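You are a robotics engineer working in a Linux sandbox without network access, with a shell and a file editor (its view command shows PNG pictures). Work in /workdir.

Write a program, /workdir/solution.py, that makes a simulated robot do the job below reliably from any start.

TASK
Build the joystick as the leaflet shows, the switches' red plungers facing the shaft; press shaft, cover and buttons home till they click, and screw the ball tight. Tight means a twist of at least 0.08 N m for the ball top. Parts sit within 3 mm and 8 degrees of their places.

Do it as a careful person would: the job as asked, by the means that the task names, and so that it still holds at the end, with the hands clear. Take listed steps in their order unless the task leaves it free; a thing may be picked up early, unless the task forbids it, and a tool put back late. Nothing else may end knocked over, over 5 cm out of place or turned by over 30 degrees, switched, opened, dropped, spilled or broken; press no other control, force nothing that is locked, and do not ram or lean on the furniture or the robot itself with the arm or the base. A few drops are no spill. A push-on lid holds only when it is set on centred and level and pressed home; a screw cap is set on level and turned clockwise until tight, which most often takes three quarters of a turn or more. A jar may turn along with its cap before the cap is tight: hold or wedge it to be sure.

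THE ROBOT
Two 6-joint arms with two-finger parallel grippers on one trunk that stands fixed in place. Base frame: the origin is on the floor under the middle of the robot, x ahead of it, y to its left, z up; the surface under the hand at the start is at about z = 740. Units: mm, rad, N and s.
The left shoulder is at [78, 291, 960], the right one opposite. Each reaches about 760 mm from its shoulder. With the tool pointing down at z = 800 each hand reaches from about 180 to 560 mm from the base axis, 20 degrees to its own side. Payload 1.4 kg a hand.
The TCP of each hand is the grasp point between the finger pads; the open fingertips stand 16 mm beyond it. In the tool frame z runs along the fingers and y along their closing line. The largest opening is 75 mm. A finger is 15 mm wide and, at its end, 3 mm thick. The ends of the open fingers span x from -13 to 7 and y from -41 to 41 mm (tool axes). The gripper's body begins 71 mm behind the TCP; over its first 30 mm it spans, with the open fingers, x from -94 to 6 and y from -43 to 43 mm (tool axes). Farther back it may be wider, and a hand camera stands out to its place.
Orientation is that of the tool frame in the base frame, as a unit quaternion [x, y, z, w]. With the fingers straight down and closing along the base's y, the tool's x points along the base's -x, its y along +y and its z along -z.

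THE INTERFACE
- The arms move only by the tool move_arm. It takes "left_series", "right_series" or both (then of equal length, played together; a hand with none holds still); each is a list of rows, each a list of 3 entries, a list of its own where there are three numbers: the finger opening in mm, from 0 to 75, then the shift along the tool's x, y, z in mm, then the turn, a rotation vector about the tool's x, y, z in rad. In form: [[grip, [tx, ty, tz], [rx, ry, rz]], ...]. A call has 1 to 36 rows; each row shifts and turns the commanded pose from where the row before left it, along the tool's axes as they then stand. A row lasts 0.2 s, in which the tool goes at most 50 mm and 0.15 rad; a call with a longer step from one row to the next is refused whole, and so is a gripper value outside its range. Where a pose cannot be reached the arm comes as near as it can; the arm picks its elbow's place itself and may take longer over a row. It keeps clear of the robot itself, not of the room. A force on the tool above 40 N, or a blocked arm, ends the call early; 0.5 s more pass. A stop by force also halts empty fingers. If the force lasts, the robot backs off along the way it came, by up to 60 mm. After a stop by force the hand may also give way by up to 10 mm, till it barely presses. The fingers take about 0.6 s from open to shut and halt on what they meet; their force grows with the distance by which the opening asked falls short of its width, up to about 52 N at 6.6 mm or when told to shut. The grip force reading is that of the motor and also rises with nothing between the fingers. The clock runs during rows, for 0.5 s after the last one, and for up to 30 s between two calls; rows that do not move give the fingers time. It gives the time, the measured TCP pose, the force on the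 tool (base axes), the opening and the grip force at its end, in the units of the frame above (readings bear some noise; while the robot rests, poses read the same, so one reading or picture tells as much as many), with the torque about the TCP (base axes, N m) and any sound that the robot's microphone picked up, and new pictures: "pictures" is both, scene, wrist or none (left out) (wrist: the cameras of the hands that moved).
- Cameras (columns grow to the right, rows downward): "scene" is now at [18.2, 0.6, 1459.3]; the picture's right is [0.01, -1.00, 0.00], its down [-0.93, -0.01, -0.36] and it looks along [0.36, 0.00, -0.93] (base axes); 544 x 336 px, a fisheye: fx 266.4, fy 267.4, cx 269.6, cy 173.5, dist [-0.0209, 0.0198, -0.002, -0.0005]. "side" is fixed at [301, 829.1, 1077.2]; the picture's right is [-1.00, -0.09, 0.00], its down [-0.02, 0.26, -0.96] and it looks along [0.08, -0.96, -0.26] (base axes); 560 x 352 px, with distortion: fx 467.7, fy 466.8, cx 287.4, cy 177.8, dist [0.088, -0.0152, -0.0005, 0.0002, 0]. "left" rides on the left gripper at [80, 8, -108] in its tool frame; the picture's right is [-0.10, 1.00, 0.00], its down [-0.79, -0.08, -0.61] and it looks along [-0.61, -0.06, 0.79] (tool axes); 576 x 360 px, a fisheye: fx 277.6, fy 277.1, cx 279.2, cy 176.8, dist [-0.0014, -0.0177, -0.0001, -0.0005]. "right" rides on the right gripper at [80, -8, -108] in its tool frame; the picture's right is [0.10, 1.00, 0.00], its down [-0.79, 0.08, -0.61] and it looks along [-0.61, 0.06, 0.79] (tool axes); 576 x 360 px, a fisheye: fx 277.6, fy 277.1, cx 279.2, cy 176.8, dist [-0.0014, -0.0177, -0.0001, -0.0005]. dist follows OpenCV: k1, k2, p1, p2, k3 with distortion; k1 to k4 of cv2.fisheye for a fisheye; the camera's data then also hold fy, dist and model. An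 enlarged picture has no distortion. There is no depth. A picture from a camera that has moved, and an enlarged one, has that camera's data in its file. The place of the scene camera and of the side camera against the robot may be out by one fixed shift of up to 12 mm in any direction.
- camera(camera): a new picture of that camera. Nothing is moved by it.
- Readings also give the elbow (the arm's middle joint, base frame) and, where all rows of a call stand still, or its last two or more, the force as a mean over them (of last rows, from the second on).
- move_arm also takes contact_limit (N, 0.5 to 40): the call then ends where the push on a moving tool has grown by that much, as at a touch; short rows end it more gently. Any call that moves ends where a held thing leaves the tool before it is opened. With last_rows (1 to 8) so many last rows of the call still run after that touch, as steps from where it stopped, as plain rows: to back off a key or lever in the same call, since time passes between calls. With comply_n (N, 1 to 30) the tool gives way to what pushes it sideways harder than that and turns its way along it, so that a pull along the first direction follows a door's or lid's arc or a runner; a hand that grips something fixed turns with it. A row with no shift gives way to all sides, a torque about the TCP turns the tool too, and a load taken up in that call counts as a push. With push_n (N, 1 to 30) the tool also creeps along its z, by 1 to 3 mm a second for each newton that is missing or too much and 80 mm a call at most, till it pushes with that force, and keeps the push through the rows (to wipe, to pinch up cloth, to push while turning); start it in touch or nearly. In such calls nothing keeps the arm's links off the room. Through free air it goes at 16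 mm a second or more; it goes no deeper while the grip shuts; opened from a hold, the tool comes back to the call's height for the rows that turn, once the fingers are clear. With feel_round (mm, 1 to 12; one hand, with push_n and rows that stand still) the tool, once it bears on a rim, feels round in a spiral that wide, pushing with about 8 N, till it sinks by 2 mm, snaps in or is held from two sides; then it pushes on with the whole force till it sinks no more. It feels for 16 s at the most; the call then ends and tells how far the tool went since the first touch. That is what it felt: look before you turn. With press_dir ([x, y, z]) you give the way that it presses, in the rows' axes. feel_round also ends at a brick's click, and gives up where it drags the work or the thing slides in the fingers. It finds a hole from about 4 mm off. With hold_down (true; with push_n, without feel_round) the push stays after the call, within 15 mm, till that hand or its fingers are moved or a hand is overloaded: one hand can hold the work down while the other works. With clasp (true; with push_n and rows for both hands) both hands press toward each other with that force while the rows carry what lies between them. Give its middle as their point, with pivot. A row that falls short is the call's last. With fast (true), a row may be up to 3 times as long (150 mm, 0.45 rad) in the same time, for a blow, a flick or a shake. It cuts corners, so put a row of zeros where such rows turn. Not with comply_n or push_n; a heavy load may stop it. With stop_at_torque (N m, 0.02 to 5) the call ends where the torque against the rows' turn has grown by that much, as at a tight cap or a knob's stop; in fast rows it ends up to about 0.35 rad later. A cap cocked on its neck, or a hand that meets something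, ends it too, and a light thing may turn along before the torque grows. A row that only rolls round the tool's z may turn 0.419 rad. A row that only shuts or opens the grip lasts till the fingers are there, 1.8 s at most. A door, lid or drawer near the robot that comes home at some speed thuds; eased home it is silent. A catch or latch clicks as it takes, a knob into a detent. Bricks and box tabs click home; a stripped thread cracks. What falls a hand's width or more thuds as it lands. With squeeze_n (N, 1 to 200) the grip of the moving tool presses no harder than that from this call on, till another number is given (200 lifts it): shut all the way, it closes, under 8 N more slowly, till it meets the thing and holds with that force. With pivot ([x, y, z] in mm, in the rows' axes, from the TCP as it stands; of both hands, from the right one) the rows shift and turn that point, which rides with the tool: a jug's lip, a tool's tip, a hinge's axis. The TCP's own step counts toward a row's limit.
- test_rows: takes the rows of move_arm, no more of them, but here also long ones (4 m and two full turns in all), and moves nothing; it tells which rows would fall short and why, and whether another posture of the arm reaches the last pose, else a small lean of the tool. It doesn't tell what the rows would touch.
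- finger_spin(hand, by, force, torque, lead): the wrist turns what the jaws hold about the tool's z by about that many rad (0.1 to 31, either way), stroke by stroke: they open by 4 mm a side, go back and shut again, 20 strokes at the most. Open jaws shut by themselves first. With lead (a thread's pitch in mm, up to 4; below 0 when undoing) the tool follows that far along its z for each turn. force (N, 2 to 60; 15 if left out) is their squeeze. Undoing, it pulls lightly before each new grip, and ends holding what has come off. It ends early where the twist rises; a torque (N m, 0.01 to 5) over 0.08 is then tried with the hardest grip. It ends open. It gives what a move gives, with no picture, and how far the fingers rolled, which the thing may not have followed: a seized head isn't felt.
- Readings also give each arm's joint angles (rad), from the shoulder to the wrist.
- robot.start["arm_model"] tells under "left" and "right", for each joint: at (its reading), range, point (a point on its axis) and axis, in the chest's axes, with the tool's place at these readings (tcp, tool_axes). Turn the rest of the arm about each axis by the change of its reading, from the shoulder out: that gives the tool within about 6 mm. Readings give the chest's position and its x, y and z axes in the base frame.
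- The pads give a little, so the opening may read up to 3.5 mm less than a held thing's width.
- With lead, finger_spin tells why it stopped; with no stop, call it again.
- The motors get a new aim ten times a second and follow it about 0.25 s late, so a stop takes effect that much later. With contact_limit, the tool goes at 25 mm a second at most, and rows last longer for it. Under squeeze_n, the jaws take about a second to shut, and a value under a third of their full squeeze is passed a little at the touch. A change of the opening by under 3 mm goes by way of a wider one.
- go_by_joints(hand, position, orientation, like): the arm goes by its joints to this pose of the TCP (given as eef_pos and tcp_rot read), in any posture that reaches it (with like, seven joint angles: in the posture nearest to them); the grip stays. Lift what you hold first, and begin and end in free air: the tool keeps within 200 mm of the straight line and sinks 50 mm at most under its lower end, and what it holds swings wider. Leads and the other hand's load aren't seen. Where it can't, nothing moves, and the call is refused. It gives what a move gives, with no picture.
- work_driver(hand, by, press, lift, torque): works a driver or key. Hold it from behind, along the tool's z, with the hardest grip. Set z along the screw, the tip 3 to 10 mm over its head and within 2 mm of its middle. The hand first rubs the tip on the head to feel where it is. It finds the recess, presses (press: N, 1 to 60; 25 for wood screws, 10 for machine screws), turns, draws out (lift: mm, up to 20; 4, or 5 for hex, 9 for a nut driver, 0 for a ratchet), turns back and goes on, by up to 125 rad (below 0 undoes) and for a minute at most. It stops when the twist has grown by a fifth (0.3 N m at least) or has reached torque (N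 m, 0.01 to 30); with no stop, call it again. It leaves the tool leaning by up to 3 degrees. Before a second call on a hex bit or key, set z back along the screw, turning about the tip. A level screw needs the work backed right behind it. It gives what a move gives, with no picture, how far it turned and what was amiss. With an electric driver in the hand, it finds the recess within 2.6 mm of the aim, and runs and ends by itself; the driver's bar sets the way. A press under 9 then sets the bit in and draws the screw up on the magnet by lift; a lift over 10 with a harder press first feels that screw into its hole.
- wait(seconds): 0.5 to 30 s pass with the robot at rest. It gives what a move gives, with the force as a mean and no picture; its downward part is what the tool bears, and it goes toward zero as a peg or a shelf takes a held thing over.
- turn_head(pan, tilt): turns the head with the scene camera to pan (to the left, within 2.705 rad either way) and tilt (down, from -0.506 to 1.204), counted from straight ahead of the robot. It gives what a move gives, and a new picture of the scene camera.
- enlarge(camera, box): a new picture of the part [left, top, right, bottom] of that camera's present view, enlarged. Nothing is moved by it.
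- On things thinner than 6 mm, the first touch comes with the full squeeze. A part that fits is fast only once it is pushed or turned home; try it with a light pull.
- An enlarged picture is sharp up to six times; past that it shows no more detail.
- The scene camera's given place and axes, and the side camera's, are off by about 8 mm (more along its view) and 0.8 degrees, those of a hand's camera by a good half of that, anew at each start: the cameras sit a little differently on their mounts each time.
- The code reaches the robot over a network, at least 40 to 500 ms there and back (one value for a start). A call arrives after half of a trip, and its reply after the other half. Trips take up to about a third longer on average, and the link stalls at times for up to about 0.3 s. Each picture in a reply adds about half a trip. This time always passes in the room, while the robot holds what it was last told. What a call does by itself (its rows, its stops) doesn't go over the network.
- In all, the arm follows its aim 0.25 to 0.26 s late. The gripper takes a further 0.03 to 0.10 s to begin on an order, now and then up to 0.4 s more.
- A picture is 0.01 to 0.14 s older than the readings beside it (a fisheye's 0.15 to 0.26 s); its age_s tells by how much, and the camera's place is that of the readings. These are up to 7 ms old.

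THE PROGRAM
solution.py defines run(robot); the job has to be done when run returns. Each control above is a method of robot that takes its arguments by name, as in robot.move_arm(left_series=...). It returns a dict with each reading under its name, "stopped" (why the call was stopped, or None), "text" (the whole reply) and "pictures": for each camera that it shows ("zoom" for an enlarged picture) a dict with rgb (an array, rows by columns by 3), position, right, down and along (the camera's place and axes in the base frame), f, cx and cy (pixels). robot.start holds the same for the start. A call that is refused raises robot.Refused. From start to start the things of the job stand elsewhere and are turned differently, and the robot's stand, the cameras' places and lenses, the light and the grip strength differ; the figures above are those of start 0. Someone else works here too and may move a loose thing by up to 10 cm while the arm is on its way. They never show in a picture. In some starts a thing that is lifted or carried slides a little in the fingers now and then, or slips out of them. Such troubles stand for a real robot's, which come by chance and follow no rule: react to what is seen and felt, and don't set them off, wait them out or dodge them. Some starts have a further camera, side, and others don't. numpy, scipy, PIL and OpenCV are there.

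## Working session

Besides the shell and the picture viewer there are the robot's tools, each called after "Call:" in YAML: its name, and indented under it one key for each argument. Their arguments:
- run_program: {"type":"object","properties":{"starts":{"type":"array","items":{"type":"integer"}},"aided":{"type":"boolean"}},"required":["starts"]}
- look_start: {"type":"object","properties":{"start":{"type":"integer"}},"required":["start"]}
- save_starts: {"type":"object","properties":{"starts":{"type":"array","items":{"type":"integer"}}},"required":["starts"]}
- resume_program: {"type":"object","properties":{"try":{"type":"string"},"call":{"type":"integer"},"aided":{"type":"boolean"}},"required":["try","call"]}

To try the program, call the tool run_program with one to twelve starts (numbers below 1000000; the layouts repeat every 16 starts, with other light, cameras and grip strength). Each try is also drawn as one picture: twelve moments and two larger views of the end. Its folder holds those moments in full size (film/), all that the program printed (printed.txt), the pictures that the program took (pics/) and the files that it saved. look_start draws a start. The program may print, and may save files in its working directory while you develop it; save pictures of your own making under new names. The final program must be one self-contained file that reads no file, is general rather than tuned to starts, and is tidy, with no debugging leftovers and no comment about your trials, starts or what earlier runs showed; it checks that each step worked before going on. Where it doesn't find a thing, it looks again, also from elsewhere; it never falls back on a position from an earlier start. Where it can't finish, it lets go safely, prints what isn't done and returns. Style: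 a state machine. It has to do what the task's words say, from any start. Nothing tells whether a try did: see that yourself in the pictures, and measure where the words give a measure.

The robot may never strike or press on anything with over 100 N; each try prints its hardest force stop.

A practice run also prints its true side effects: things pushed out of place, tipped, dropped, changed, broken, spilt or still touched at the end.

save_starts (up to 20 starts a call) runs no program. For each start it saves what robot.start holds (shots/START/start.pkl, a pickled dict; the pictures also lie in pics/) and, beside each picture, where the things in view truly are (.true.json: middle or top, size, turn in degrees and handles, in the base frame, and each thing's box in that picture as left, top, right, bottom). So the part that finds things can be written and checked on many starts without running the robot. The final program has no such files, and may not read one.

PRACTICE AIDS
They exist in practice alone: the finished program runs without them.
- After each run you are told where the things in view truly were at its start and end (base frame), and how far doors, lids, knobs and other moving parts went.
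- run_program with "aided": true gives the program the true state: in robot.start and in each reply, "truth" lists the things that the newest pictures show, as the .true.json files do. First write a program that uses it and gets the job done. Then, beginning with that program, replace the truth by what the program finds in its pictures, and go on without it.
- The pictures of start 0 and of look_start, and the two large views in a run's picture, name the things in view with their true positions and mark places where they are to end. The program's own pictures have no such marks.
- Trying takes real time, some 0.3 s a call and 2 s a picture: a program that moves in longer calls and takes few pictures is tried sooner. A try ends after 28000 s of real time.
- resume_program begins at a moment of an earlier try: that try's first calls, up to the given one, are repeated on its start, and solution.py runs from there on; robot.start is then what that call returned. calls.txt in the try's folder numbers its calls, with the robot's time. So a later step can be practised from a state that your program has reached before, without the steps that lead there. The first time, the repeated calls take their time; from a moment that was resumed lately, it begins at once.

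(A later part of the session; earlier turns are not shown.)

```bash
cd /workdir; cat src/f_plan.py
```

```text
# ----------------------------------------------------------------------------
# Planning: which hand holds a part how, and the way there
# ----------------------------------------------------------------------------

# Leans of the hand toward where its camera looks, and what each costs.
TILTS = {0.0: 0.0, 0.2: 0.5, -0.2: 0.8, 0.38: 1.2, -0.37: 1.6, 0.55: 2.0, 0.7: 2.8, 0.82: 3.5,
         1.05: 4.5}
LIFT = 30.0
STROKE_GAP = 48.0
OWN_FRONT = 150.0  # the robot's own mounting plate ends here; it would also block the camera
OWN_PLATE = np.mgrid[OWN_FRONT:OWN_FRONT + 1, -390:391:15, 830:921:15].reshape(3, -1).T


@dataclass
class Plan:
    part: Thing
    hand: str
    hold: Hold
    grasp: np.ndarray  # the tool in the part's frame
    skew: float  # by how much the jaws turn the part as they shut
    target: np.ndarray  # where the part is to go
    cost: float
    relay: bool = False  # the target is a spot on the bench


@dataclass
class Stroke:
    hand: str
    first: np.ndarray  # the tool's pose at its start, from the ball's centre
    angle: float
    cost: float


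class Clutter:
    """All that a hand has to keep clear of."""

    def __init__(self, world, skip=None):
        points, margins = [OWN_PLATE], [np.zeros(len(OWN_PLATE))]
        for thing in world.things:
            carrier = thing.host or thing
            if carrier.pose is not None and skip not in (thing, carrier):
                points.append(apply(thing.place, thing.kind.shape.skin))
                margins.append(np.full(len(points[-1]), carrier.kind.margin))
        self.points, self.margins = np.concatenate(points), np.concatenate(margins)

    def room(self, tool, gap, load=()):
        """The least distance from the gripper and from the solids it carries."""
        local = apply(inverse(tool), self.points)
        near = (np.abs(local - [0, 0, -80]) < [150, 130, 210]).all(1)
        solids = [*HAND_SOLIDS, *finger_solids(round(gap)), *load]
        return (outside(local[near], solids) - self.margins[near]).min(initial=50)

    def opening(self, tool, width):
        """The finger gap that is best for coming down round a part, and the room it leaves."""
        choices = [(width + 2 * play, min(self.room(shifted(tool, UP * up), width + 2 * play)
                                          for up in (0, 15, 35)), play) for play in (8, 5, 3)]
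        return max(choices, key=lambda choice: min(choice[1] + 1, choice[2]))[:2]


def strain(world, hand, tools):
    """The cost of tool poses: high near the joints' limits, endless beyond them."""
    q = world.readings(hand, tools)
    slack = joint_slack(q)
    cost = 3 * np.clip(0.3 - slack, 0, None).sum(-1) + 0.1 * abs(q[..., 5]) + 0.5 * abs(q[..., 1])
    ahead = (tools @ [-WRIST_TO_TCP[0], 0, -110, 1])[..., 0] - OWN_FRONT
    cost += 0.03 * np.clip(115 - ahead, 0, None)
    return np.where((slack.min(-1) > 0.07) & (ahead > 75), cost, np.inf)


def near_body(tool):
    return tool[2, 3] < 930 and apply(tool, gripper_corners(40))[:, 0].min() < OWN_FRONT + 110


def blindness(grasp):
    """The cost of holding the cover so that the camera cannot see past its edge."""
    beyond = (np.abs(apply(grasp, CAMERA)[:2]) - COVER.shape.skin[:, :2].max(0)).max()
    return 0.2 * np.clip(20 - beyond, 0, 18)


@lru_cache
def grasps_of(kind):
    """Every grasp that leaves the hand clear of the part itself and of the table."""
    found = []
    for hold in kind.holds:
        solids = HAND_SOLIDS + finger_solids(round(hold.width + 6))
        for yaw, (tilt, cost) in product(hold.yaws, TILTS.items()):
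            grasp = hold.grasp(yaw, tilt)
            lift = max(0, 1.5 - apply(grasp, gripper_corners(hold.width))[:, 2].min())
            grasp = shifted(grasp, UP * lift)
            if lift < 2.5 and outside(apply(inverse(grasp), kind.shape.skin), solids).min() > 0:
                found.append((hold, grasp, cost + hold.cost + (kind is COVER and blindness(grasp))))
    holds, grasps, costs = zip(*found)
    return holds, np.array(grasps), np.array(costs)


def turned(kind, at):
    """All the poses in which a part looks as it does in this one."""
    period = kind.period or math.pi / 12
    return [at @ pose(yaw=k * period) for k in range(round(2 * math.pi / period))]


def strains(world, tools, rise):
    """For each hand, the cost of tool poses from which it must be able to rise so far."""
    return np.array([np.maximum(strain(world, hand, tools),
                                strain(world, hand, shifted(tools, UP * rise)) / 2)
                     for hand in SIDES])


class Grips:
    """The ways to take hold of a thing, with their costs for each hand."""

    def __init__(self, world, thing):
        self.world, self.thing, self.clutter = world, thing, Clutter(world, thing)
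        self.holds, self.grasps, self.costs = grasps_of(thing.kind)
        self.skew, self.tools, self.confinements = 0.0, None, {}

    def at(self, place, rise=LIFT, skew=0.0):
        """Skewed jaws meet the thing at an angle, and square it up as they shut."""
        self.skew, self.tools = skew, place @ pose(yaw=skew) @ self.grasps
        self.costs = self.costs + strains(self.world, self.tools, rise) + 4 * abs(skew)
        for k in np.flatnonzero(np.isfinite(self.costs).any(0)):
            self.costs[:, k] += self.crowding(self.tools[k], self.holds[k].spread(skew))
        return self

    def only(self, hand, hold, grasp):
        self.holds, self.grasps = [hold], grasp[None]
        self.costs = np.array([[0 if side == hand else np.inf] for side in SIDES])
        return self

    def crowding(self, tool, width):
        room = self.clutter.opening(tool, width)[1]
        return np.inf if room < 0 else 0.15 * max(0, 9 - room)

    def confinement(self, arm, k):
        if self.tools is not None and (arm, k) not in self.confinements:
            self.confinements[arm, k] = arm.confinement(self.tools[k])
        return self.confinements.get((arm, k), 0.0)

    def table(self, targets, rise=LIFT, twist=0.0):
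        """The cost, by hand, target and grasp, of bringing the thing to the targets."""
        able = np.isfinite(self.costs).any(0)
        table = np.full((len(SIDES), len(targets), len(able)), np.inf)
        ends = [strains(self.world, (targets @ pose(yaw=-turn))[:, None] @ self.grasps[able], rise)
                for turn in {0.0, twist / 2, twist}]
        table[..., able] = self.costs[:, None, able] + np.max(ends, 0)
        return table

    def plan(self, targets, rise=LIFT, twist=0.0, extras=0.0):
        """The cheapest plan, or None; extras are further costs of the targets."""
        table = self.table(np.array(targets), rise, twist) + np.reshape(extras, (-1, 1))
        best, found = None, 0
        for _ in range(600):
            side, target, k = np.unravel_index(table.argmin(), table.shape)
            cost, table[side, target, k] = table[side, target, k], np.inf
            if cost == np.inf or best and (cost > best.cost - 0.2 or found > 25):
                break
            arm, tool = self.world.arms[list(SIDES)[side]], targets[target] @ self.grasps[k]
            if self.confinement(arm, k) == np.inf:
                table[side, :, k] = np.inf
                continue
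            bar = best.cost if best else np.inf
            cost += self.confinement(arm, k) + self.crowding(tool, self.holds[k].width)
            found += cost < np.inf
            if cost < bar and (cost := cost + arm.confinement(tool)) < bar:
                best = Plan(self.thing, arm.hand, self.holds[k], self.grasps[k], self.skew,
                            targets[target], cost)
        return best


def cheapest(plans):
    return min(filter(None, plans), key=lambda plan: plan.cost, default=None)


def depth_in(outline, points):
    """How far the points lie inside the convex hull of an outline; below zero outside it."""
    return -outside(points, [hull(outline[:, :2])])


def free_spots(world, thing, near, avoid=()):
    """Poses on the bench where a thing can be set down, and what each costs."""
    grid = np.mgrid[280:521:24, -300:301:24].reshape(2, -1).T.astype(float)
    radius = thing.kind.radius
    room = cKDTree(Clutter(world, thing).points[:, :2]).query(grid)[0] - radius
    for outline in avoid:
        room = np.minimum(room, -depth_in(outline, grid) - radius)
    good = (room > 8) & (depth_in(world.bench, grid) > 0.8 * radius + 15)
    cost = 0.04 * np.clip(40 - room, 0, None) + np.linalg.norm(grid - near[:2], axis=1) / 400
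    yaws = np.arange(12) * math.pi / 6
    spots = [pose([*spot, TABLE], yaw=yaw) for spot in grid[good] for yaw in yaws]
    return np.reshape(spots, (-1, 4, 4)), np.repeat(cost[good], len(yaws))


class Planner:
    """Plans the next move of a part toward the seat of a step."""

    def __init__(self, world, step):
        self.world, self.step = world, step
        self.seat = world.the(BASE).pose @ shifted(step.seat, UP * step.drop)

    def to_seat(self, grips):
        kind = self.step.kind
        return grips.plan(turned(kind, self.seat), self.step.clear - self.step.drop, kind.twist)

    def to_bench(self, choices, near, avoid=()):
        """Sets the part down where it can be taken up again for its seat."""
        thing = choices[0].thing
        spots, costs = free_spots(self.world, thing, near, avoid)
        onward = Grips(self.world, thing).at(self.seat, self.step.clear - self.step.drop)
        costs = costs + onward.table(spots).min((0, 2))
        plan = cheapest(grips.plan(spots, extras=costs) for grips in choices)
        return plan and replace(plan, relay=True)

    def direct(self, part):
        return self.to_seat(Grips(self.world, part).at(part.place))

    def relay(self, part, avoid=()):
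        if part.kind is SHAFT:
            return None
        skews = (0, 0.3, -0.3, 0.6, -0.6) if part.kind is SWITCH else (0,)
        choices = [Grips(self.world, part).at(part.place, skew=skew) for skew in skews]
        return self.to_bench(choices, part.place[:3, 3], avoid)

    def clearing(self, part, steps):
        """Moves another part out of the way of the hand."""
        for other in self.world.standing():
            near = min(norm((other.pose - at)[:2, 3]) for at in (part.place, self.seat))
            if other is part or not other.kind.holds or near > 150 + other.kind.radius:
                continue
            stood, other.pose = other.pose, None
            plan = self.direct(part) or self.relay(part)
            other.pose = stood
            if plan:
                avoid = [apply(at @ plan.grasp, gripper_corners(60))
                         for at in (part.place @ pose(yaw=plan.skew), plan.target)]
                step = next(step for step in steps if step.kind is other.kind and not step.done)
                if plan := Planner(self.world, step).relay(other, avoid):
                    return plan
        return None


def swung(tool, centre, angle):
    """The pose turned clockwise about the upright line through a point."""
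    return pose(centre, yaw=-angle) @ pose(-centre) @ tool


def turning_room(world, hand, tool, centre, angles):
    """For each angle, whether the open hand can be swung so far round the ball."""
    tools = np.array([swung(tool, centre, angle) for angle in angles])
    clutter = Clutter(world, world.the(BALL))
    costs = np.max([strain(world, hand, shifted(tools, UP * up)) for up in (-7, 10)], 0)
    return [cost < np.inf and clutter.room(shifted(at, UP * -7), STROKE_GAP) > 4
            for cost, at in zip(costs, tools)]


def best_stroke(world, centre):
    """The longest easy stroke round the ball, or None."""
    angles, strokes = np.arange(140) * math.pi / 35, []
    for hand, (tilt, cost) in product(SIDES, TILTS.items()):
        grasp, run = shifted(BALL.holds[0].grasp(0, tilt), -np.array(BALL_CENTRE)), 0
        room = turning_room(world, hand, shifted(grasp, centre), centre, angles[:70])
        for angle, free in zip(angles, room + room):
            run = run + 1 if free else 0
            span = (run - 1) * angles[1]
            used = min(0.88 * span, 2.7)
            if used > 0.25:
                first = swung(grasp, np.zeros(3), angle - (span + used) / 2)
                strokes.append(Stroke(hand, first, used, 0.25 * cost - used - 0.05 * span))
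    return cheapest(strokes)


def raised(side, q, height):
    """The arm's posture with the TCP straight above, as near as the joints allow."""
    tool = forward(side, q)
    tool[2, 3] = max(tool[2, 3], height)
    inward = (swivel_point(side) - tool[:3, 3]) * [0.01, 0.01, 0]
    while np.isnan(q := joints_for(side, tool)).any():
        tool = shifted(tool, inward)
    return within_limits(q, 0.03)


def route(world, hand, start, goal, gap, load, floor):
    """Joint angles that lead straight up, across above everything, and straight down."""
    side, clutter = SIDES[hand], Clutter(world)
    ends = [forward(side, q)[2, 3] for q in (start, goal)]

    def room(level):
        a, b = raised(side, start, level), raised(side, goal, level)
        step = jacobian(side, (a + b) / 2) @ (b - a)
        path = np.linspace(a, b, 2 + int(norm(step[:3]) / 15 + norm(step[3:]) / 0.15))
        return min(clutter.room(forward(side, q + world.joint_errors(hand, q)), gap, load)
                   for q in path)

    levels = np.arange(max(floor, min(ends)), max(*ends, 960) + 1, 20)
    level = next((z for z in levels if room(z) > 16), None) or max(levels, key=room)
    up, down = ([raised(side, q, z) for z in np.arange(level, end, -25)]
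                for q, end in zip((start, goal), ends))
    return up[::-1] + down + [goal]
```

```bash
cd /workdir; sed -n 1,290p src/i_job.py
```

```text
# ----------------------------------------------------------------------------
# The job: a state machine in which each state returns the next one
# ----------------------------------------------------------------------------

PATIENCE = 6  # troubles that one step may have
THREAD = 6.0  # the length of the ball's thread, at 1 mm a turn
FORCES = (4, 8, 12, 17, 23)  # N, tried in turn on a part that has to click
TIGHT = 0.17  # N m beyond the running torque


@dataclass(eq=False)
class Step:
    name: str
    kind: Kind
    seat: np.ndarray  # in the base's frame
    catches: tuple  # heights above the seat at which the part can catch on something
    clear: float  # the height above the seat at which it is brought in
    drop: float = 0.0  # the height above the seat at which it is let go
    clicks: bool = False
    done: bool = False
    troubles: int = 0
    relays: int = 0
    regripped: bool = False
    doubted: bool = False  # one look has missed the part in its seat


def leaflet_steps():
    return [*[Step(f"switch {k + 1}", SWITCH, seat, (9.5,), 26)
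              for k, seat in enumerate(SWITCH_SEATS)],
            Step("shaft", SHAFT, pose([*AXIS, 13]), (11.5,), 36, clicks=True),
            Step("ring", RING, pose([*AXIS, SOCKET_TOP]), (78.5, 68.5), 94, drop=11),
            Step("cover", COVER, pose([0, 0, 12]), (58, 15), 120, clicks=True),
            *[Step(f"button {k + 1}", BUTTON, pose([*hole, 28]), (18,), 34, drop=5, clicks=True)
              for k, hole in enumerate(BUTTON_HOLES)],
            Step("sleeve", SLEEVE, pose([*AXIS, 61]), (42, 32), 58),
            Step("ball", BALL, pose([*AXIS, 95]), (8,), 24, drop=THREAD)]


class Job:
    def __init__(self, robot):
        self.robot, self.world = robot, World()
        self.eyes = Eyes(robot, self.world)
        self.arms = {hand: Arm(robot, self.world, hand) for hand in SIDES}
        self.base, self.steps = self.world.the(BASE), leaflet_steps()
        self.world.the(SHAFT).sit(self.world.the(HOLDER), SHAFT_IN_HOLDER)
        self.arm = self.plan = self.stroke = None
        self.seat = self.goal = pose()  # the part's seat in the base's frame, and as last seen
        self.catches, self.attempts = [], 0
        self.turned, self.torques = 0.0, []

    @property
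    def step(self):
        return next((step for step in self.steps if not step.done), None)

    @property
    def resting(self):
        """The part that was left in its seat and is not yet known to be home."""
        return next(iter(self.base.riders[sum(step.done for step in self.steps):]), None)

    def run(self, state):
        while state:
            checkpoint(self, state)  #D
            try:
                state = state()
            except (Trouble, self.robot.Refused, np.linalg.LinAlgError) as trouble:
                print(f"Trouble in {state.__name__}: {trouble}")
                state = self.after_trouble(state, trouble)
        undone = [step.name for step in self.steps if not step.done]
        print("Not done: " + ", ".join(undone) if undone else "The joystick is built.")

    def after_trouble(self, state, trouble):
        if state == self.finish:
            return None
        if self.step is None or state == self.give_up:
            return self.finish
        self.step.troubles += 1
        if self.step.troubles > PATIENCE:
            return self.give_up
        return self.choose if isinstance(trouble, Outdated) else self.recover

    # -- helpers --

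    def use(self, arm):
        for other in self.arms.values():
            if other is not arm:
                other.park()
        self.arm = arm
        return arm

    def loose_parts(self):
        return [part for part in self.world.all(self.step.kind)
                if part.host is not self.base and (part.host or part).pose is not None]

    def present_grip(self, arm):
        return Grips(self.world, arm.load).only(arm.hand, self.plan.hold, inverse(arm.held))

    def headroom(self):
        """How far the open hand has to rise to be clear of the part and of its seat."""
        step, part = self.step, self.plan.part
        shaft = step.catches[0] - step.drop if part.kind is RING and part.host else 0
        return max(part.kind.height - self.plan.hold.point[2], shaft) + 21

    def look_at_seat(self, radius=60):
        """Measure the held part and its seat in one picture."""
        arm, kind = self.arm, self.step.kind
        middle = apply(arm.tool @ arm.held, UP * kind.height / 3)
        view = arm.view(middle, max(radius, kind.radius + 15))
        self.eyes.see_load(arm, view)
        self.goal = self.eyes.see(view, self.base, 0.4 if kind is COVER else 0.5) @ self.seat

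    def miss(self):
        return difference(self.arm.tool @ self.arm.held, self.goal)

    def above_seat(self, height, aside=(0, 0)):
        """The tool's pose that has the held part so high above its seat."""
        return shifted(self.goal, [*aside, height]) @ inverse(self.arm.held)

    def clicked(self):
        return self.step.clicks and self.world.click

    def press(self, tool):
        """Push harder and harder till the part clicks, as far as the arm's posture allows."""
        for force in FORCES:
            if self.clicked() or force > max(FORCES[0], self.arm.strength()):
                break
            self.arm.push(tool, force)
            log("press", None, [], force, difference(self.arm.tool, tool) * DEG, self.arm.force)  #D

    def let_go(self):
        arm = self.arm
        arm.let_go(Clutter(self.world, arm.load).opening(arm.tool, self.plan.hold.width)[0])
        arm.ease(shifted(arm.tool, UP * self.headroom()), 5, learn=False)

    def leave(self):
        """Let go of the part in its seat."""
        short = max(0, self.miss()[2] - self.step.drop)
        self.arm.load.sit(self.base, shifted(self.seat, UP * short))
        self.world.doubt(self.base, 1.0, 0.01)
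        self.let_go()

    def get_clear(self):
        """Rise out of the work; the hand keeps its part unless that is gone or fast in the base."""
        arm = self.arm
        if arm is None or arm.parked:
            return
        if arm.load and not arm.load.host and arm.has(self.plan.hold):
            miss = self.miss()
            if norm(miss[:2]) < 20 and miss[2] < self.step.catches[0] + 3 and arm.tug():
                self.leave()
        elif arm.load or arm.grip < arm.gap - 2:
            arm.let_go(arm.gap + 12)
        arm.withdraw()

    # -- states: getting to know the bench --

    def prepare(self):
        for arm in self.arms.values():
            arm.park()
            arm.calibrate()
        return self.survey

    def survey(self):
        for arm in self.arms.values():
            arm.park()
        self.eyes.scan_from_head()
        return self.look_around

    def look_around(self):
        """Look with the hands' cameras for what the head did not find."""
        for (x, z, tilt), arm in product(((300, 1000, 0.0), (440, 960, 0.4)), self.arms.values()):
            if any(not thing.kind.rough for thing in self.world.missing()):
                self.use(arm).travel(hand_down([x, 190 * arm.side, z], 0, tilt),
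                                     None if arm.load else 75)
                self.eyes.scan_from_hand(arm)
        if self.base.pose is None:
            raise Trouble("the base is not found")
        return self.sight

    def sight(self):
        """Each arm looks at a thing from high above, which ties it to the head's view."""
        for arm in self.arms.values():
            if not arm.tied:
                root = swivel_point(arm.side)
                thing = min((thing for thing in self.world.standing() if not thing.kind.rough),
                            key=lambda thing: abs(norm(thing.pose[:2, 3] - root[:2]) - 380)
                            + {BASE: 0, COVER: 100}.get(thing.kind, 200))
                away = (thing.pose[:3, 3] - root) * [1, 1, 0]
                stand = root + away * min(1, 400 / norm(away)) + UP * -70
                tilt = np.clip((norm(away) - 450) / 400, 0, 0.5)
                self.use(arm).travel(hand_down(stand, math.atan2(away[1], away[0]), tilt), 75)
                self.eyes.see(arm.view(thing.pose[:3, 3], thing.kind.radius + 35), thing)
                arm.tied = True
        return self.choose

    # -- states: taking a part --

    def choose(self):
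        step = self.step
        if step is None:
            return self.finish
        if any(arm.load for arm in self.arms.values()):
            return self.choose_again
        if self.resting:
            return self.reach_ball if step.kind is BALL else self.revisit
        planner, parts = Planner(self.world, step), self.loose_parts()
        if not parts:
            raise Trouble(f"no {step.kind.name} is found")
        plan = cheapest(map(planner.direct, parts))
        if plan is None or plan.cost > 4.5 and not step.relays:
            plan = (cheapest(map(planner.relay, parts)) or plan
                    or cheapest(planner.clearing(part, self.steps) for part in parts))
        if plan is None or plan.relay and step.relays > 4:
            raise Trouble(f"no hand can bring the {step.kind.name} to its place")
        self.plan = plan
        log("plan", None, [], step.name, plan.part.kind.name, plan.hand, plan.hold.point, round(math.asin(-plan.grasp[2, 0]), 2), round(plan.cost, 2), plan.part.place[:3, 3], plan.relay, plan.skew)  #D
        return self.fetch

    def choose_again(self):
        """With a part still in the hand: try its seat anew, or set it down for a fresh hold."""
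        arm = self.use(self.arms[self.plan.hand])
        planner = Planner(self.world, self.step)
        grips = self.present_grip(arm)
        onward = arm.load.kind is self.step.kind and planner.to_seat(grips)
        if arm.load.kind is SHAFT:
            onward = onward or self.plan
        elif not onward or self.step.troubles % 2 == 0:
            onward = planner.to_bench([grips], self.base.pose[:3, 3]) or onward
        if not onward:
            raise Trouble(f"there is no place for the {arm.load.kind.name}")
        self.plan = onward
        return self.set_down if onward.relay else self.carry

    def fetch(self):
        plan, part = self.plan, self.plan.part
        arm, carrier = self.use(self.arms[plan.hand]), part.host or part
        planned, grasp = part.place, pose(yaw=plan.skew) @ plan.grasp
        gap = Clutter(self.world, part).opening(planned @ grasp, plan.hold.spread(plan.skew))[0]
        above = self.headroom() + 3
        arm.travel(shifted(planned @ grasp, UP * above), min(75, gap + 16))
        arm.grip = gap
        for border, height in ((28, above - 10), (12, 0)):
            self.eyes.see(arm.view(part.place[:3, 3], carrier.kind.radius + border), carrier)
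            if (abs(wrap(heading(part.place) - heading(planned))) > 0.3 or not all(
                    arm.reaches(shifted(part.place @ grasp, UP * up)) for up in (0, 20))):
                raise Outdated(f"the {part.kind.name} stands otherwise than was planned for")
            miss = arm.ease(shifted(part.place @ grasp, UP * height))
        log("down", None, [], miss * DEG, arm.droop * 1e3)  #D
        for _ in range(2):
            if np.abs(miss[:3]).max() > 1.3:
                miss = arm.ease(part.place @ grasp)
                log("down", None, [], miss * DEG, arm.droop * 1e3)  #D
        if np.abs(miss[:3]).max() > 5:
            raise Trouble(f"the fingers do not get round the {part.kind.name}")
        arm.take_hold(part, part.place @ pose(yaw=plan.skew), plan.hold)
        arm.play([arm.aimed(q) for q in arm.line(shifted(arm.tool, UP * 20), 4)])
        return self.set_down if plan.relay else self.carry

    def set_down(self):
        arm, target = self.arm, self.plan.target
        part = arm.load
        arm.travel(shifted(target, UP * 20) @ inverse(arm.held))
        self.eyes.see_load(arm, arm.view((arm.tool @ arm.held)[:3, 3], part.kind.radius + 28))
        arm.ease(shifted(target, UP * -1) @ inverse(arm.held), learn=False)
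        arm.push(target @ inverse(arm.held), 1.5)
        stands = arm.tool @ arm.held
        self.world.put(part, pose([*stands[:2, 3], TABLE], yaw=heading(stands)), 3, 0.1)
        self.let_go()
        self.step.relays += 1
        self.eyes.see(arm.view(part.pose[:3, 3], part.kind.radius + 28), part)
        return self.choose

    # -- states: fitting a part --

    def carry(self):
        arm, step = self.arm, self.step
        self.seat = min(turned(step.kind, step.seat), key=lambda seat: abs(wrap(
            heading(self.base.pose @ seat) - heading(self.plan.target))))
        self.goal = self.base.pose @ self.seat
        self.catches, self.attempts, self.world.click = list(step.catches), 0, False
        if step.kind is COVER:
            return self.peer
        arm.travel(self.above_seat(step.clear))
        self.look_at_seat()
        return self.align

    def peer(self):
        """The cover will hide the base, so look at that from a little to one side."""
        arm, over = self.arm, self.above_seat(self.step.clear)
        facing = heading(over @ pose(matrix=FLIP))
        asides = [shifted(over, rot(UP * (facing + turn)) @ [far, 0, 0])
```

```bash
cd /workdir; sed -n 290,550p src/i_job.py
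```

```text
        asides = [shifted(over, rot(UP * (facing + turn)) @ [far, 0, 0])
                  for turn, far in ((0, 55), (0.8, 60), (-0.8, 60), (1.6, 65), (-1.6, 65))]
        arm.travel(next(filter(arm.reaches, asides), over))
        view = arm.view(self.base.pose[:3, 3], 115)
        self.eyes.see_load(arm, view)
        self.goal = self.eyes.see(view, self.base) @ self.seat
        arm.travel(self.above_seat(self.step.clear))
        return self.align

    def align(self):
        for _ in range(3):
            self.arm.ease(self.above_seat(self.catches[0] + 5), 3.5)
            self.look_at_seat()
            log("hover", None, [], self.miss() * DEG, self.arm.droop * 1e3)  #D
            if norm(self.miss()[:2]) < 1.4:
                break
        return self.insert

    def insert(self):
        """Try the part lightly at its next catch; each new attempt aims a little aside."""
        arm, catch = self.arm, self.catches[0]
        asides = [(0, 0), (0, 0), *circle(1.2, count=5)]
        if self.attempts >= len(asides):
            raise Trouble(f"the {self.step.name} does not go in")
        tool = self.above_seat(catch - 3, asides[self.attempts])
        arm.ease(tool, 1.5, learn=False)
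        arm.push(tool, 2.5)
        self.world.doubt(self.base, 0.5, 0.005)
        log("peck", None, [], self.miss() * DEG, arm.force)  #D
        if self.step.kind is BALL:
            return self.start_thread
        if self.miss()[2] > catch - 2.2 or norm(self.miss()[:2]) > 10:
            self.attempts += 1
            return self.align
        self.catches.pop(0)
        return self.align if self.catches else self.lower

    def lower(self):
        arm, step = self.arm, self.step
        tool = self.above_seat(step.drop)
        arm.ease(tool, 2.5, learn=False)
        if step.drop:
            if self.miss()[2] > step.drop + 5:
                arm.push(tool, 2.5)
            log("low", None, [], self.miss() * DEG, arm.force)  #D
            return self.try_again if self.miss()[2] > step.drop + 5 else self.release
        if step.clicks:
            self.press(tool)
        else:
            arm.push(tool, FORCES[0])
        if self.clicked():
            return self.release
        if step.clicks and arm.strength() < FORCES[2] and not step.regripped:
            step.regripped = True
            self.leave()
            return self.revisit
        self.look_at_seat()
        miss = self.miss()
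        log("seen", None, [], miss * DEG, arm.force)  #D
        if norm(miss[:2]) > 2.2 or miss[2] > (1.5 if step.clicks else 5.5) or norm(miss[3:]) > 0.12:
            return self.try_again
        return self.release if not step.clicks or arm.tug() else self.try_again

    def try_again(self):
        self.catches = self.catches or list(self.step.catches[-1:])
        self.attempts += 1
        self.arm.ease(shifted(self.arm.tool, UP * (self.catches[0] + 5 - self.miss()[2])), 3.5)
        return self.align

    def release(self):
        self.leave()
        if self.step.kind is BUTTON:
            return self.press_home
        return self.accept if self.step.clicks else self.check

    def revisit(self):
        """Come back to a part that rests in its seat, with the hold that suits the seat best."""
        part, step = self.resting, self.step
        place = shifted(part.place, UP * step.drop)
        if not (plan := Grips(self.world, part).at(place).plan([place])):
            raise Trouble(f"no hand reaches the {step.name}")
        self.plan, arm = plan, self.use(self.arms[plan.hand])
        arm.held = inverse(plan.grasp)
        gap = Clutter(self.world, part).opening(place @ plan.grasp, plan.hold.width)[0]
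        arm.travel(shifted(place @ plan.grasp, UP * self.headroom()), gap)
        log("revisit", None, [], plan.hand, round(math.asin(-plan.grasp[2, 0]), 2), plan.cost)  #D
        return self.take_again if step.clicks and not step.drop else self.check

    def take_again(self):
        arm, part = self.arm, self.resting
        self.eyes.see(arm.view(part.place[:3, 3], BASE.radius + 15), self.base, 0.4)
        arm.ease(part.place @ self.plan.grasp)
        arm.take_hold(part, part.place, self.plan.hold)
        self.catches = []
        self.look_at_seat()
        return self.lower

    def press_home(self):
        """Press on the top of the part with the shut fingers, harder and harder till it clicks."""
        arm = self.arm
        arm.set_grip(1)
        tips = apply(arm.tool, box((-5.5, 5.3), [0], [TIP]))
        top = apply(self.goal, UP * (self.step.kind.height + np.ptp(tips[:, 2]) / 2))
        touch = shifted(arm.tool, top - tips.mean(0))
        arm.ease(shifted(touch, UP * 7), 3.5)
        self.press(touch)
        arm.ease(shifted(touch, UP * 22), 5, learn=False)
        arm.set_grip(self.plan.hold.width + 14)
        self.world.doubt(self.base, 1.0, 0.01)
        return self.accept if self.clicked() else self.check

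    def check(self):
        arm, step, part = self.arm, self.step, self.resting
        found = self.eyes.see_seated(arm.view(part.place[:3, 3], 50), part, self.seat)
        if found is None or found[2, 3] < self.seat[2, 3] - 4.5:
            if step.doubted:
                part.lose()
            step.doubted = not step.doubted
            raise Trouble(f"the {step.name} is not seen in its place")
        miss = difference(found, self.seat)
        home = (miss[2] < (3 if step.kind is SWITCH else 4.5) and norm(miss[:2]) < 2.8
                and norm(miss[3:]) < 0.13)
        if home and not step.clicks:
            return self.accept
        place, self.goal = self.base.pose @ found, self.base.pose @ self.seat
        arm.ease(shifted(place, UP * max(0, step.drop - miss[2] - 2)) @ inverse(arm.held))
        arm.take_hold(part, place, self.plan.hold)
        if home and arm.tug():
            self.leave()
            return self.accept
        return self.try_again

    def accept(self):
        self.resting.sit(self.base, self.seat)
        self.step.done, self.world.click = True, False
        truth(self.robot)  #D
        return self.choose

    # -- states: screwing the ball on --

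    def start_thread(self):
        """Turn the ball as far as this hold allows, and try it with a light pull."""
        arm, miss = self.arm, self.miss()
        if norm(miss[:2]) > 2.8 or miss[2] > THREAD + 3.5:
            return self.try_again
        tool, centre = arm.tool, apply(arm.tool @ arm.held, BALL_CENTRE)
        angles = np.arange(0, 2.3, 0.1)
        room = turning_room(self.world, arm.hand, tool, centre, angles[1:])
        angle = angles[(room + [False]).index(False)]
        for start, end in pieces(angle, 0.45):
            arm.swing(tool, centre, start, end, 3)
        if not arm.tug():
            arm.swing(shifted(tool, UP * 10), centre, angle + 0.01, 0, 0)
            return self.try_again
        self.turned = angle
        self.leave()
        return self.reach_ball

    def ball_centre(self, base):
        height = max(0, THREAD - self.turned / (2 * math.pi))
        return apply(base @ self.step.seat, BALL_CENTRE) + UP * height

    def reach_ball(self):
        self.world.doubt(self.base, 1.5, 0.02)
        centre = self.ball_centre(self.base.pose)
        self.stroke = best_stroke(self.world, centre)
        if self.stroke is None:
            raise Trouble("no hand can turn the ball")
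        arm = self.use(self.arms[self.stroke.hand])
        arm.travel(shifted(self.stroke.first, centre + UP * 40), STROKE_GAP + 10)
        log("stroke", None, [], self.stroke.hand, math.asin(-self.stroke.first[2, 0]), self.stroke.angle)  #D
        if self.ball_height() is None:
            self.resting.lose()
            raise Trouble("the ball is not on the shaft")
        return self.screw

    def ball_height(self):
        """How far above its seat the ball is seen; None if it is not there."""
        view = self.arm.view(apply(self.base.pose, [*AXIS, 70]), 80)
        found = self.eyes.see_seated(view, self.resting, self.step.seat)
        return None if found is None else found[2, 3] - self.step.seat[2, 3]

    def screw(self):
        """One stroke of the wrist round the shaft, in pieces between which the torque is read."""
        arm, stroke = self.arm, self.stroke
        if self.turned > 2 * math.pi * (THREAD + 5):
            raise Trouble("the ball does not get tight")
        self.world.doubt(self.base, 0.7, 0.007)
        view = arm.view(apply(self.base.pose, [*AXIS, 50]), 75)
        centre = self.ball_centre(self.eyes.see(view, self.base))
        tool = shifted(stroke.first, centre)
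        arm.grip = STROKE_GAP
        arm.ease(tool, 4)
        arm.set_grip(0)
        if abs(arm.gap - BALL.holds[0].width + 1.5) > 3.5:
            raise Trouble("the ball is not between the fingers")
        near_end = self.turned + stroke.angle > 2 * math.pi * (THREAD - 0.8)
        for start, end in pieces(stroke.angle, 0.2 if near_end else 0.4):
            arm.swing(tool, centre, start, end, 2)
            self.turned += end - start
            if self.resists():
                arm.swing(tool, centre, end, end + 0.06, 2)
                if self.resists():
                    return self.check_ball
        log("turned", None, [], self.turned, np.array(self.torques[-len(pieces(stroke.angle, 0.2 if near_end else 0.4)):]) * 100, arm.gap)  #D
        arm.let_go(STROKE_GAP)
        arm.swing(tool, centre, stroke.angle, 0, 0)
        return self.screw

    def resists(self):
        self.torques.append(self.arm.torque[2])
        return self.torques[-1] > TIGHT + np.clip(np.median(self.torques), 0.03, 0.12)

    def check_ball(self):
        """A ball that resists is tight only if it is all the way down."""
        arm = self.arm
        log("tight", None, [], self.turned, np.array(self.torques[-8:]) * 100)  #D
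        arm.let_go(STROKE_GAP + 6)
        arm.ease(shifted(arm.tool, UP * 30), 5, learn=False)
        self.world.doubt(self.base, 5, 0.1)
        height = self.ball_height()
        if height is None or height > 2 and self.turned < 2 * math.pi * (THREAD - 0.7):
            raise Trouble("the ball is not all the way down")
        self.step.done = True
        truth(self.robot)  #D
        return self.finish

    # -- states: troubles and the end --

    def recover(self):
        """Get the hand out of the work and look afresh."""
        self.get_clear()
        if self.resting and self.clicked():
            self.accept()
        for thing in self.world.standing():
            self.world.doubt(thing, 1.5, 0.02)
        return self.survey if self.arm else self.prepare

    def give_up(self):
        """Set down what a hand still holds."""
        self.get_clear()
        for arm in self.arms.values():
            if arm.load:
                grips = self.present_grip(self.use(arm))
                spots, costs = free_spots(self.world, arm.load, arm.tool[:3, 3])
                if plan := grips.plan(spots, extras=costs):
                    self.plan = plan
                    self.set_down()
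        return self.finish

    def finish(self):
        self.get_clear()
        for arm in self.arms.values():
            arm.park()
        return None


def pieces(angle, size):
    """An angle cut into equal pieces of at most this size."""
    cuts = np.linspace(0, angle, math.ceil(angle / size) + 1)
    return list(zip(cuts, cuts[1:]))
```

```bash
cd /workdir; cat src/c_parts.py; cat pl1.py; cat dev.py; cat hooks.py; cat go.py go0.py; cat final.sh head.txt tail.txt
```

```text
# ----------------------------------------------------------------------------
# The parts, each in a frame at the middle of its underside
# ----------------------------------------------------------------------------

TABLE = 740.0
AXIS = (0.0, 16.0)
BUTTON_HOLES = [(22.0, -44.0), (-22.0, -44.0)]
PLATE_TOP, PEDESTAL_TOP, SOCKET_TOP = 13.0, 24.0, 24.4
COVER_TOP, BOSS_TOP = 34.0, 49.0
BALL_CENTRE = (0.0, 0.0, 16.0)
SHAFT_IN_HOLDER = pose([-27, 0, 6])
SWITCH_SEATS = [pose([*AXIS, 0], yaw=k * math.pi / 2) @ pose([0, -25, PEDESTAL_TOP])
                for k in range(4)]


def base_shape():
    shape = Shape(2.0)
    shape.block(94.8, 130.6, 2.2, PLATE_TOP, corner=6.5)
    shape.loop(rectangle(59.75, 27.75, (0, -44)), 13.9)
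    for hole in BUTTON_HOLES:
        shape.ring(5.8, 14.7, hole)
    shape.block(22.7, 22.7, PLATE_TOP, SOCKET_TOP, AXIS, foot=False)
    shape.loop(rectangle(13.6, 13.6, AXIS), SOCKET_TOP)
    pedestal = Shape(1.5)
    pedestal.block(28.05, 16.05, PLATE_TOP - PEDESTAL_TOP, 0)
    for pin in [(10, 4), (-10, -4)]:
        pedestal.cone((1.48, 0), (1.48, 7.0), pin, rims=(False, False))
    for seat in SWITCH_SEATS:
        shape.add(pedestal, seat)
    return shape


def switch_shape():
    """The plunger points along y."""
    shape = Shape(1.0)
    shape.block(28, 16, 0, 10, corner=1.6)
    for hole in [(10, 4), (-10, -4)]:
        shape.ring(1.79, 10, hole)
    shape.loop(rectangle(6.1, 5.1, (0, 5.5)), 10)
    shape.block(6, 4.25, 2.6, 7.6, (0, 10.12))
    shape.spacing = 2.0
    for y in (3.9, -3.9):
        shape.block(6, 0.8, 2.5, 7.4, (-17, y))
    shape.spacing = 1.0
    return shape


def shaft_shape():
    shape = Shape(1.5)
    shape.block(10, 10, 0, 10)
    shape.cone((4.9, 10), (4.9, 80), rims=(False, True))
    shape.cone((2.9, 81), (2.9, 89), rims=(False, False))
    return shape


def holder_shape():
    shape = Shape(2.0)
    shape.block(100, 44, 0, 4.6, corner=4)
    shape.block(23.1, 23.1, 4.6, 16.6, SHAFT_IN_HOLDER[:2, 3])
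    shape.loop(rectangle(13, 13, SHAFT_IN_HOLDER[:2, 3]), 16.6)
    return shape


def ring_shape():
    shape = Shape(1.0)
    shape.cone((11.5, 0), (11.5, 12))
    shape.ring(6.5, 12)
    return shape


def cover_shape():
    shape = Shape(2.5)
    shape.block(96, 132, 0, COVER_TOP, corner=8)
    shape.spacing = 1.5
    shape.cone((21.9, COVER_TOP), (21.9, BOSS_TOP), AXIS)
    shape.ring(9.9, BOSS_TOP, AXIS)
    for hole in BUTTON_HOLES:
        shape.ring(12.2, COVER_TOP, hole)
    arrow = np.array([[-4.5, 28], [4.5, 28], [0, 36.3]])
    for k in range(4):
        shape.loop(arrow @ rot(UP * k * math.pi / 2)[:2, :2] + AXIS, COVER_TOP)
    return shape


def button_shape():
    shape = Shape(1.0)
    shape.cone((11.85, 0.3), (11.85, 17.35))
    shape.cone((14.5, 17.35), (14.5, 21), rims=(True, False))
    shape.cone((10.8, 22), (10.8, 27.1), rims=(False, True))
    return shape


def sleeve_shape():
    shape = Shape(1.0)
    shape.cone((19, 0), (19, 2.6))
    shape.cone((8.5, 2.6), (8.5, 31.4))
    shape.ring(5.25, 31.4)
    return shape


def ball_shape():
    shape = Shape(1.0)
    shape.balls.append((np.array(BALL_CENTRE), 17.08))
    shape.solids.append(hull(np.concatenate(
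        [at_height(circle(16.6 * math.cos(a), count=12), 16 + 16.6 * math.sin(a))
         for a in np.linspace(-1.2, 1.3, 6)])))
    return shape


def leaflet_shape():
    shape = Shape(6.0)
    corners = np.array([[-210, 90, 265], [-210, -94, 3], [210, -94, 3], [210, 90, 265]], float)
    shape.lines(corners)
    shape.solids.append(hull(np.r_[corners, corners + [0, 6, -3]]))
    return shape


def feeder_shape():
    shape = Shape(4.0)
    shape.block(120, 104, 0, 74, corner=4)
    return shape


@dataclass
class Hold:
    """A way to hold a part: between which point, how wide, the camera facing which ways."""
    point: tuple
    width: float
    yaws: tuple = tuple(np.arange(24) * math.pi / 12)
    cost: float = 0.0
    pad: tuple = (-0.5, 0, 10.3)  # where that point lies in the tool's frame

    def spread(self, skew):
        """How wide the part is for jaws that meet it at this angle."""
        return self.width + 20 * abs(skew)

    def grasp(self, yaw, tilt):
        """The tool in the part's frame."""
        return hand_down(self.point, yaw, tilt) @ inverse(pose(self.pad))


@dataclass(eq=False)
class Kind:
    name: str
    shape: Shape
    colour: str  # of the patch that gives it away in a view from above
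    patch: tuple  # that patch's radius and height, and how far off the middle it may lie
    period: float = 2 * math.pi  # it looks the same when turned by this; 0 for a round thing
    holds: tuple = ()
    margin: float = 2.0
    rough: bool = False  # it is only an obstacle, and its shape is a rough one
    twist: float = 0.0  # how far the hand has to turn it before letting go
    weight: float = 0.1  # N

    @property
    def height(self):
        return self.shape.skin[:, 2].max()

    @property
    def radius(self):
        return np.linalg.norm(self.shape.skin[:, :2], axis=1).max()


ALONG_X, ALONG_Y = (0, math.pi), (math.pi / 2, -math.pi / 2)
LEAFLET = Kind("leaflet", leaflet_shape(), "light", (100, 80, 25), margin=14, rough=True)
FEEDER = Kind("label feeder", feeder_shape(), "dark", (55, 50, 50), math.pi, margin=25, rough=True)
HOLDER = Kind("holder", holder_shape(), "dark", (22, 4, 35))
BASE = Kind("base", base_shape(), "dark", (50, 10, 35), margin=0)
COVER = Kind("cover", cover_shape(), "light", (66, 30, 25), holds=(Hold((*AXIS, 43), 43.8),),
             weight=0.6)
SWITCH = Kind("switch", switch_shape(), "red", (4, 9, 12), holds=(
    Hold((0, 2.1, 8), 20.2, ALONG_X), Hold((-2.9, 0, 8), 33.8, ALONG_Y, 0.5)))
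SHAFT = Kind("shaft", shaft_shape(), "dark", (5, 5, 45), math.pi / 2, (Hold((0, 0, 66), 9.8),),
             weight=0.5)
RING = Kind("ring", ring_shape(), "light", (11, 12, 8), 0, (Hold((0, 0, 8.5), 23),))
BUTTON = Kind("button", button_shape(), "green", (14, 20, 8), 0, (Hold((0, 0, 21.2), 29),))
SLEEVE = Kind("sleeve", sleeve_shape(), "dark", (18, 5, 10), 0, (Hold((0, 0, 22), 17),))
BALL = Kind("ball", ball_shape(), "blue", (16, 16, 8), 0,
            (Hold(BALL_CENTRE, 34, pad=(-2.5, 0, 6.5)),), twist=1.0, weight=0.25)
KIT = [LEAFLET, COVER, BASE, FEEDER, HOLDER, BALL, *[BUTTON] * 2, *[SWITCH] * 4, RING, SLEEVE,
       SHAFT]
import sv1
from dev import *
exec(open('hooks.py').read().split('def checkpoint')[0].split('class Counted')[0])
NAMES={'joystick base':BASE,'micro switch':SWITCH,'actuator ring':RING,'dust sleeve':SLEEVE,'joystick cover':COVER,'fire button':BUTTON,'ball top':BALL,'parts holder':HOLDER,'leaflet':LEAFLET,'label feeder':FEEDER}
def world_of(s):
    f=f'/tmp/w{s}.pkl'
    if not os.path.exists(f):
        d=sv1.load(s);w=World();w.the(SHAFT).sit(w.the(HOLDER),SHAFT_IN_HOLDER);pc=top_view(d['tiles']);Survey(w,View('scene',pc,pc.read)).whole()
        e=np.mean([min([truth_pose(x) for x in d['truth'] if NAMES.get(x['name']) is t.kind],key=lambda T:norm(T[:3,3]-t.pose[:3,3]))[:2,3]-t.pose[:2,3] for t in w.standing() if t.kind.holds],0)
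        pickle.dump(([None if t.pose is None else shifted(t.pose,[*e,0]) for t in w.things],w.bench+e.astype(np.float32),d['truth']),open(f,'wb'))
    P,b,tr=pickle.load(open(f,'rb'));w=World();w.the(SHAFT).sit(w.the(HOLDER),SHAFT_IN_HOLDER);w.bench=b
    for t,p in zip(w.things,P):
        if p is None: continue
        c=[truth_pose(x) for x in tr if NAMES.get(x['name']) is t.kind]
        t.pose=min(c,key=lambda T:norm(T[:3,3]-p[:3,3])) if c and t.kind is not LEAFLET else p
    return w
def tilt(p): return round(math.asin(np.clip(-p.grasp[2,0],-1,1)),2)
if __name__=='__main__':
  for s in map(int,sys.argv[1:]):
    w=world_of(s%16+16);base=w.the(BASE);t0=time.time();o=f'{s:2d}'
    if s>=100:
        rg=np.random.default_rng(s)
        for t in w.standing():
            if t.kind.rough: continue
            for _ in range(30):
                old=t.pose;t.pose=nudged(old,np.r_[rg.uniform(-1,1,2)*(15 if t is base else 40),0,0,0,rg.uniform(-1,1)*(0.3 if t is base else 3)])
                P=apply(t.pose,t.shape.skin)
                if cKDTree(Clutter(w,t).points[:,:2]).query(P[:,:2])[0].min()>18 and 200<t.pose[0,3]<max(old[0,3]+1,600): break
                t.pose=old
    class Stub:
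        def __init__(s,h): s.hand=h
        def confinement(s,tool): Stub.n+=near_body(tool);return 0.0
    Stub.n=0;w.arms={h:Stub(h) for h in SIDES}
    job=Job.__new__(Job);job.world=w;job.base=base;job.steps=leaflet_steps();job.arms={};log=lambda *a:None
    while step:=job.step:
        try: job.choose()
        except Trouble as e:
            o+=f' {step.name[:2]}:NONE';job.loose_parts()[0].sit(base,step.seat);step.done=True;continue
        pl=job.plan
        if pl.relay: o+=f' [{pl.part.kind.name[:2]} {pl.hand[0]}{tilt(pl) or ""} s{pl.skew}]';pl.part.pose=pl.target;step.relays+=1
        else: o+=f' {step.name[:2]}:{pl.hand[0]}{tilt(pl) or ""}({pl.cost:.1f})';pl.part.sit(base,step.seat);step.done=True
    k=best_stroke(w,apply(base.pose,[*AXIS,116]));o+=f' turn {k.hand[0]} {-math.asin(k.first[2,0]):.2f} {k.angle:.1f}'
    print(o,f'{time.time()-t0:.0f}s',Stub.n,flush=True)
import glob,pickle,time,json,os,sys
for _f in sorted(glob.glob('/workdir/src/[a-z]_*.py')): exec(compile(open(_f).read(),_f,'exec'))
np.set_printoptions(precision=2,suppress=True,linewidth=170)
from mont import mont
DEG=np.array([1,1,1,57.3,57.3,57.3])
def draw(pic,items,gain=1.5):
    im=np.clip(255*(pic.rgb[...,::-1]/255.)**(1/gain),0,255).astype(np.uint8).copy()
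    for k,(sh,T) in enumerate(items):
        P,_=pic.visible_edges(sh,T)
        for x,y in pic.pixels(apply(T,P)): cv2.circle(im,(int(x*16),int(y*16)),12,[(0,255,255),(255,0,255),(0,255,0)][k%3],-1,cv2.LINE_AA,4)
    return im
def truth_pose(t):
    y=np.radians(t['yaw']);c=np.array(t['centre'],float);c[2]=t['foot_top_z'][0]
    if t['name']=='micro switch': return pose(c,yaw=y+np.pi)@pose([2.9,-2.1,0])
    return pose(c,yaw=y)
def log(*a): pass
KINDS={k.name:k for k in KIT}
class Un(pickle.Unpickler):
    def persistent_load(s,p): return KINDS[p[1]] if p[0]=='kind' else None if p[0]=='robot' else globals()[p[1]]
    def find_class(s,m,n):
        return globals()[n] if n in globals() and not m.startswith(('numpy','scipy','builtins')) else super().find_class(m,n)
def state(folder,n):
    return Un(open(glob.glob(f'/workdir/runs/{folder}*/s{n:03d}.state')[0],'rb')).load()[0]
def loadview(folder,name):
    d=pickle.load(open(glob.glob(f'/workdir/runs/{folder}*/{name}*.pkl')[0],'rb'))
    r=d['read'];pic=Picture(dict(rgb=cv2.imdecode(d['rgb'],1),f=d['f'],cx=d['centre'][0],cy=d['centre'][1],position=r[:3,3],right=r[:3,0],down=r[:3,1],along=r[:3,2]))
    pic.blockers=d['blockers']
    return View(d['camera'],pic,d['mount'],d['joints']),d
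import pickle,time,os,glob,sys
np.set_printoptions(precision=1,suppress=True,linewidth=170)
DEG=np.array([1,1,1,57.3,57.3,57.3])
class Counted:
    Refused=Exception
    def __init__(s,r): s.r=r;s.n=0;s.start=r.start;s.Refused=r.Refused;s.truth={};s.clock=0
    def __getattr__(s,k):
        f=getattr(s.r,k)
        def g(**kw):
            s.n+=1;r=f(**kw);s.clock=r.get('clock',s.clock);s.last=r
            if 'truth' in r and r['truth']: s.truth=r['truth']
            odd=[l for l in r['text'].split('\n') if 'joints allow' not in l and not l.startswith(('left_','right_','chest','head','clock','stops so far')) and l.strip()]
            if k not in('enlarge','test_rows','turn_head') and odd: print('   !',s.n,k,' | '.join(odd)[:400])
            return r
        return g
R=None;T0=time.time();LOGN=[0]
def log(tag,view,items,*a):
    LOGN[0]+=1;name=''
    if view is not None:
        pic=view.picture;name=f'v{R.n:03d}_{tag}'
        im=np.clip(255*(pic.rgb[...,::-1]/255.)**(1/1.4),0,255).astype(np.uint8).copy()
        for k,(sh,fit) in enumerate(items):
            P,_=pic.visible_edges(sh,fit.pose)
            for x,y in pic.pixels(apply(fit.pose,P)): cv2.circle(im,(int(x*16),int(y*16)),12,[(0,255,255),(255,0,255),(0,255,0)][k%3],-1,cv2.LINE_AA,4)
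        cv2.imwrite(name+'.jpg',im)
        if tag!='survey': pickle.dump(dict(rgb=cv2.imencode('.png',pic.rgb)[1],f=pic.focal,centre=pic.centre,read=pic.read,blockers=pic.blockers,mount=view.mount,joints=view.joints,camera=view.camera,poses=[f.pose for _,f in items],a=a),open(name+'.pkl','wb'))
    print(f'{R.n:3d} {tag}',*[round(x,2) if isinstance(x,float) else x for x in a],flush=True)
KINDS={k.name:k for k in KIT}
class Pk(pickle.Pickler):
    def persistent_id(s,o):
        if isinstance(o,Kind): return ('kind',o.name)
        if isinstance(o,Counted): return ('robot',)
        if isinstance(o,type) and o.__module__==Job.__module__: return ('cls',o.__name__)
class Un(pickle.Unpickler):
    def persistent_load(s,p): return KINDS[p[1]] if p[0]=='kind' else R if p[0]=='robot' else globals()[p[1]]
def checkpoint(job,state):
    print(f'== {state.__name__} call {R.n} clock {R.clock:.0f} real {time.time()-T0:.0f}',flush=True)
    if state.__name__=='recover': truth(R,True)
    with open(f's{R.n:03d}.state','wb') as f: Pk(f).dump((job,state.__name__))
def resume(folder,n):
    job,name=Un(open(glob.glob(f'/workdir/runs/{folder}*/s{n:03d}.state')[0],'rb')).load();R.n=n
    return job,getattr(job,name)
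def truth(R,every=False):
    if 'truth' not in R.start: return
    b=[t for t in R.truth if t['name']=='joystick base']
    c=b[0]['centre'] if b else None
    print('   T',*[(t['name'][-6:],*map(int,t['centre']),int(t['yaw']),t['tilt']) for t in R.truth if 'mailer' not in t['name'] and (every or c is None or norm(np.subtract(t['centre'],c)[:2])<60)])
def summary():
    sys.stdout.flush();print('.'*1500)
def run(robot):
    global R
    R=Counted(robot);job,st=resume('033_start83',307);a=job.arms['left'];a.take(robot.start)
    def show(t): print(t,a.q.round(2).tolist(),((a.aim-a.q)*1e3).round(0),(difference(forward(1,a.aim),forward(1,a.q))*DEG).round(1))
    show('start');goal=shifted(a.tool,UP*10);a.droop=np.zeros(6)
    for k in range(2): a.ease(goal,learn=False);show('ease')
    a.resync(goal);show('resync')
    for k in range(2): a.ease(goal,learn=False);show('ease')
    a.ease(shifted(goal,UP*10),learn=False);show('up')
    a.ease(goal,learn=False);show('down')
    a.ease(shifted(goal,[-25,20,0]),learn=False);show('in')
    a.ease(goal,learn=False);show('out')
    a.ease(shifted(goal,[6,-5,0]),learn=False);show('out more')
    a.ease(goal,learn=False);show('back')
    a.resync(goal);a.ease(goal,learn=False);show('resync ease')
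def run(robot):
    global R
    R=Counted(robot);job=Job(R)
    job.run(job.prepare)
    print(' '*3000)
#!/bin/bash
cd /workdir; python3 - <<'P'
import glob
parts=[''.join(l for l in open(f) if not l.rstrip().endswith('#D')) for f in sorted(glob.glob('src/[a-z]_*.py'))]
s=open('head.txt').read()+'\n'+'\n\n'.join(parts+[open('tail.txt').read()])
open('solution.py','w').write(s)
P
python3 -m py_compile solution.py; wc solution.py; awk 'length>100{print FILENAME": "FNR": "length}' solution.py; grep -n "log(\|#D\|DEG\|truth\|checkpoint\|open(" solution.py | grep -v "np.log("
"""Builds the arcade joystick from its kit.

The head's camera finds the parts; each hand's camera then measures the part in its fingers and
the part's seat in one picture, by fitting the edges of their shapes. A state machine (Job) takes
the parts in the leaflet's order, checks each one in its seat, and screws the ball tight.
"""
def run(robot):
    job = Job(robot)
    job.run(job.prepare)
```

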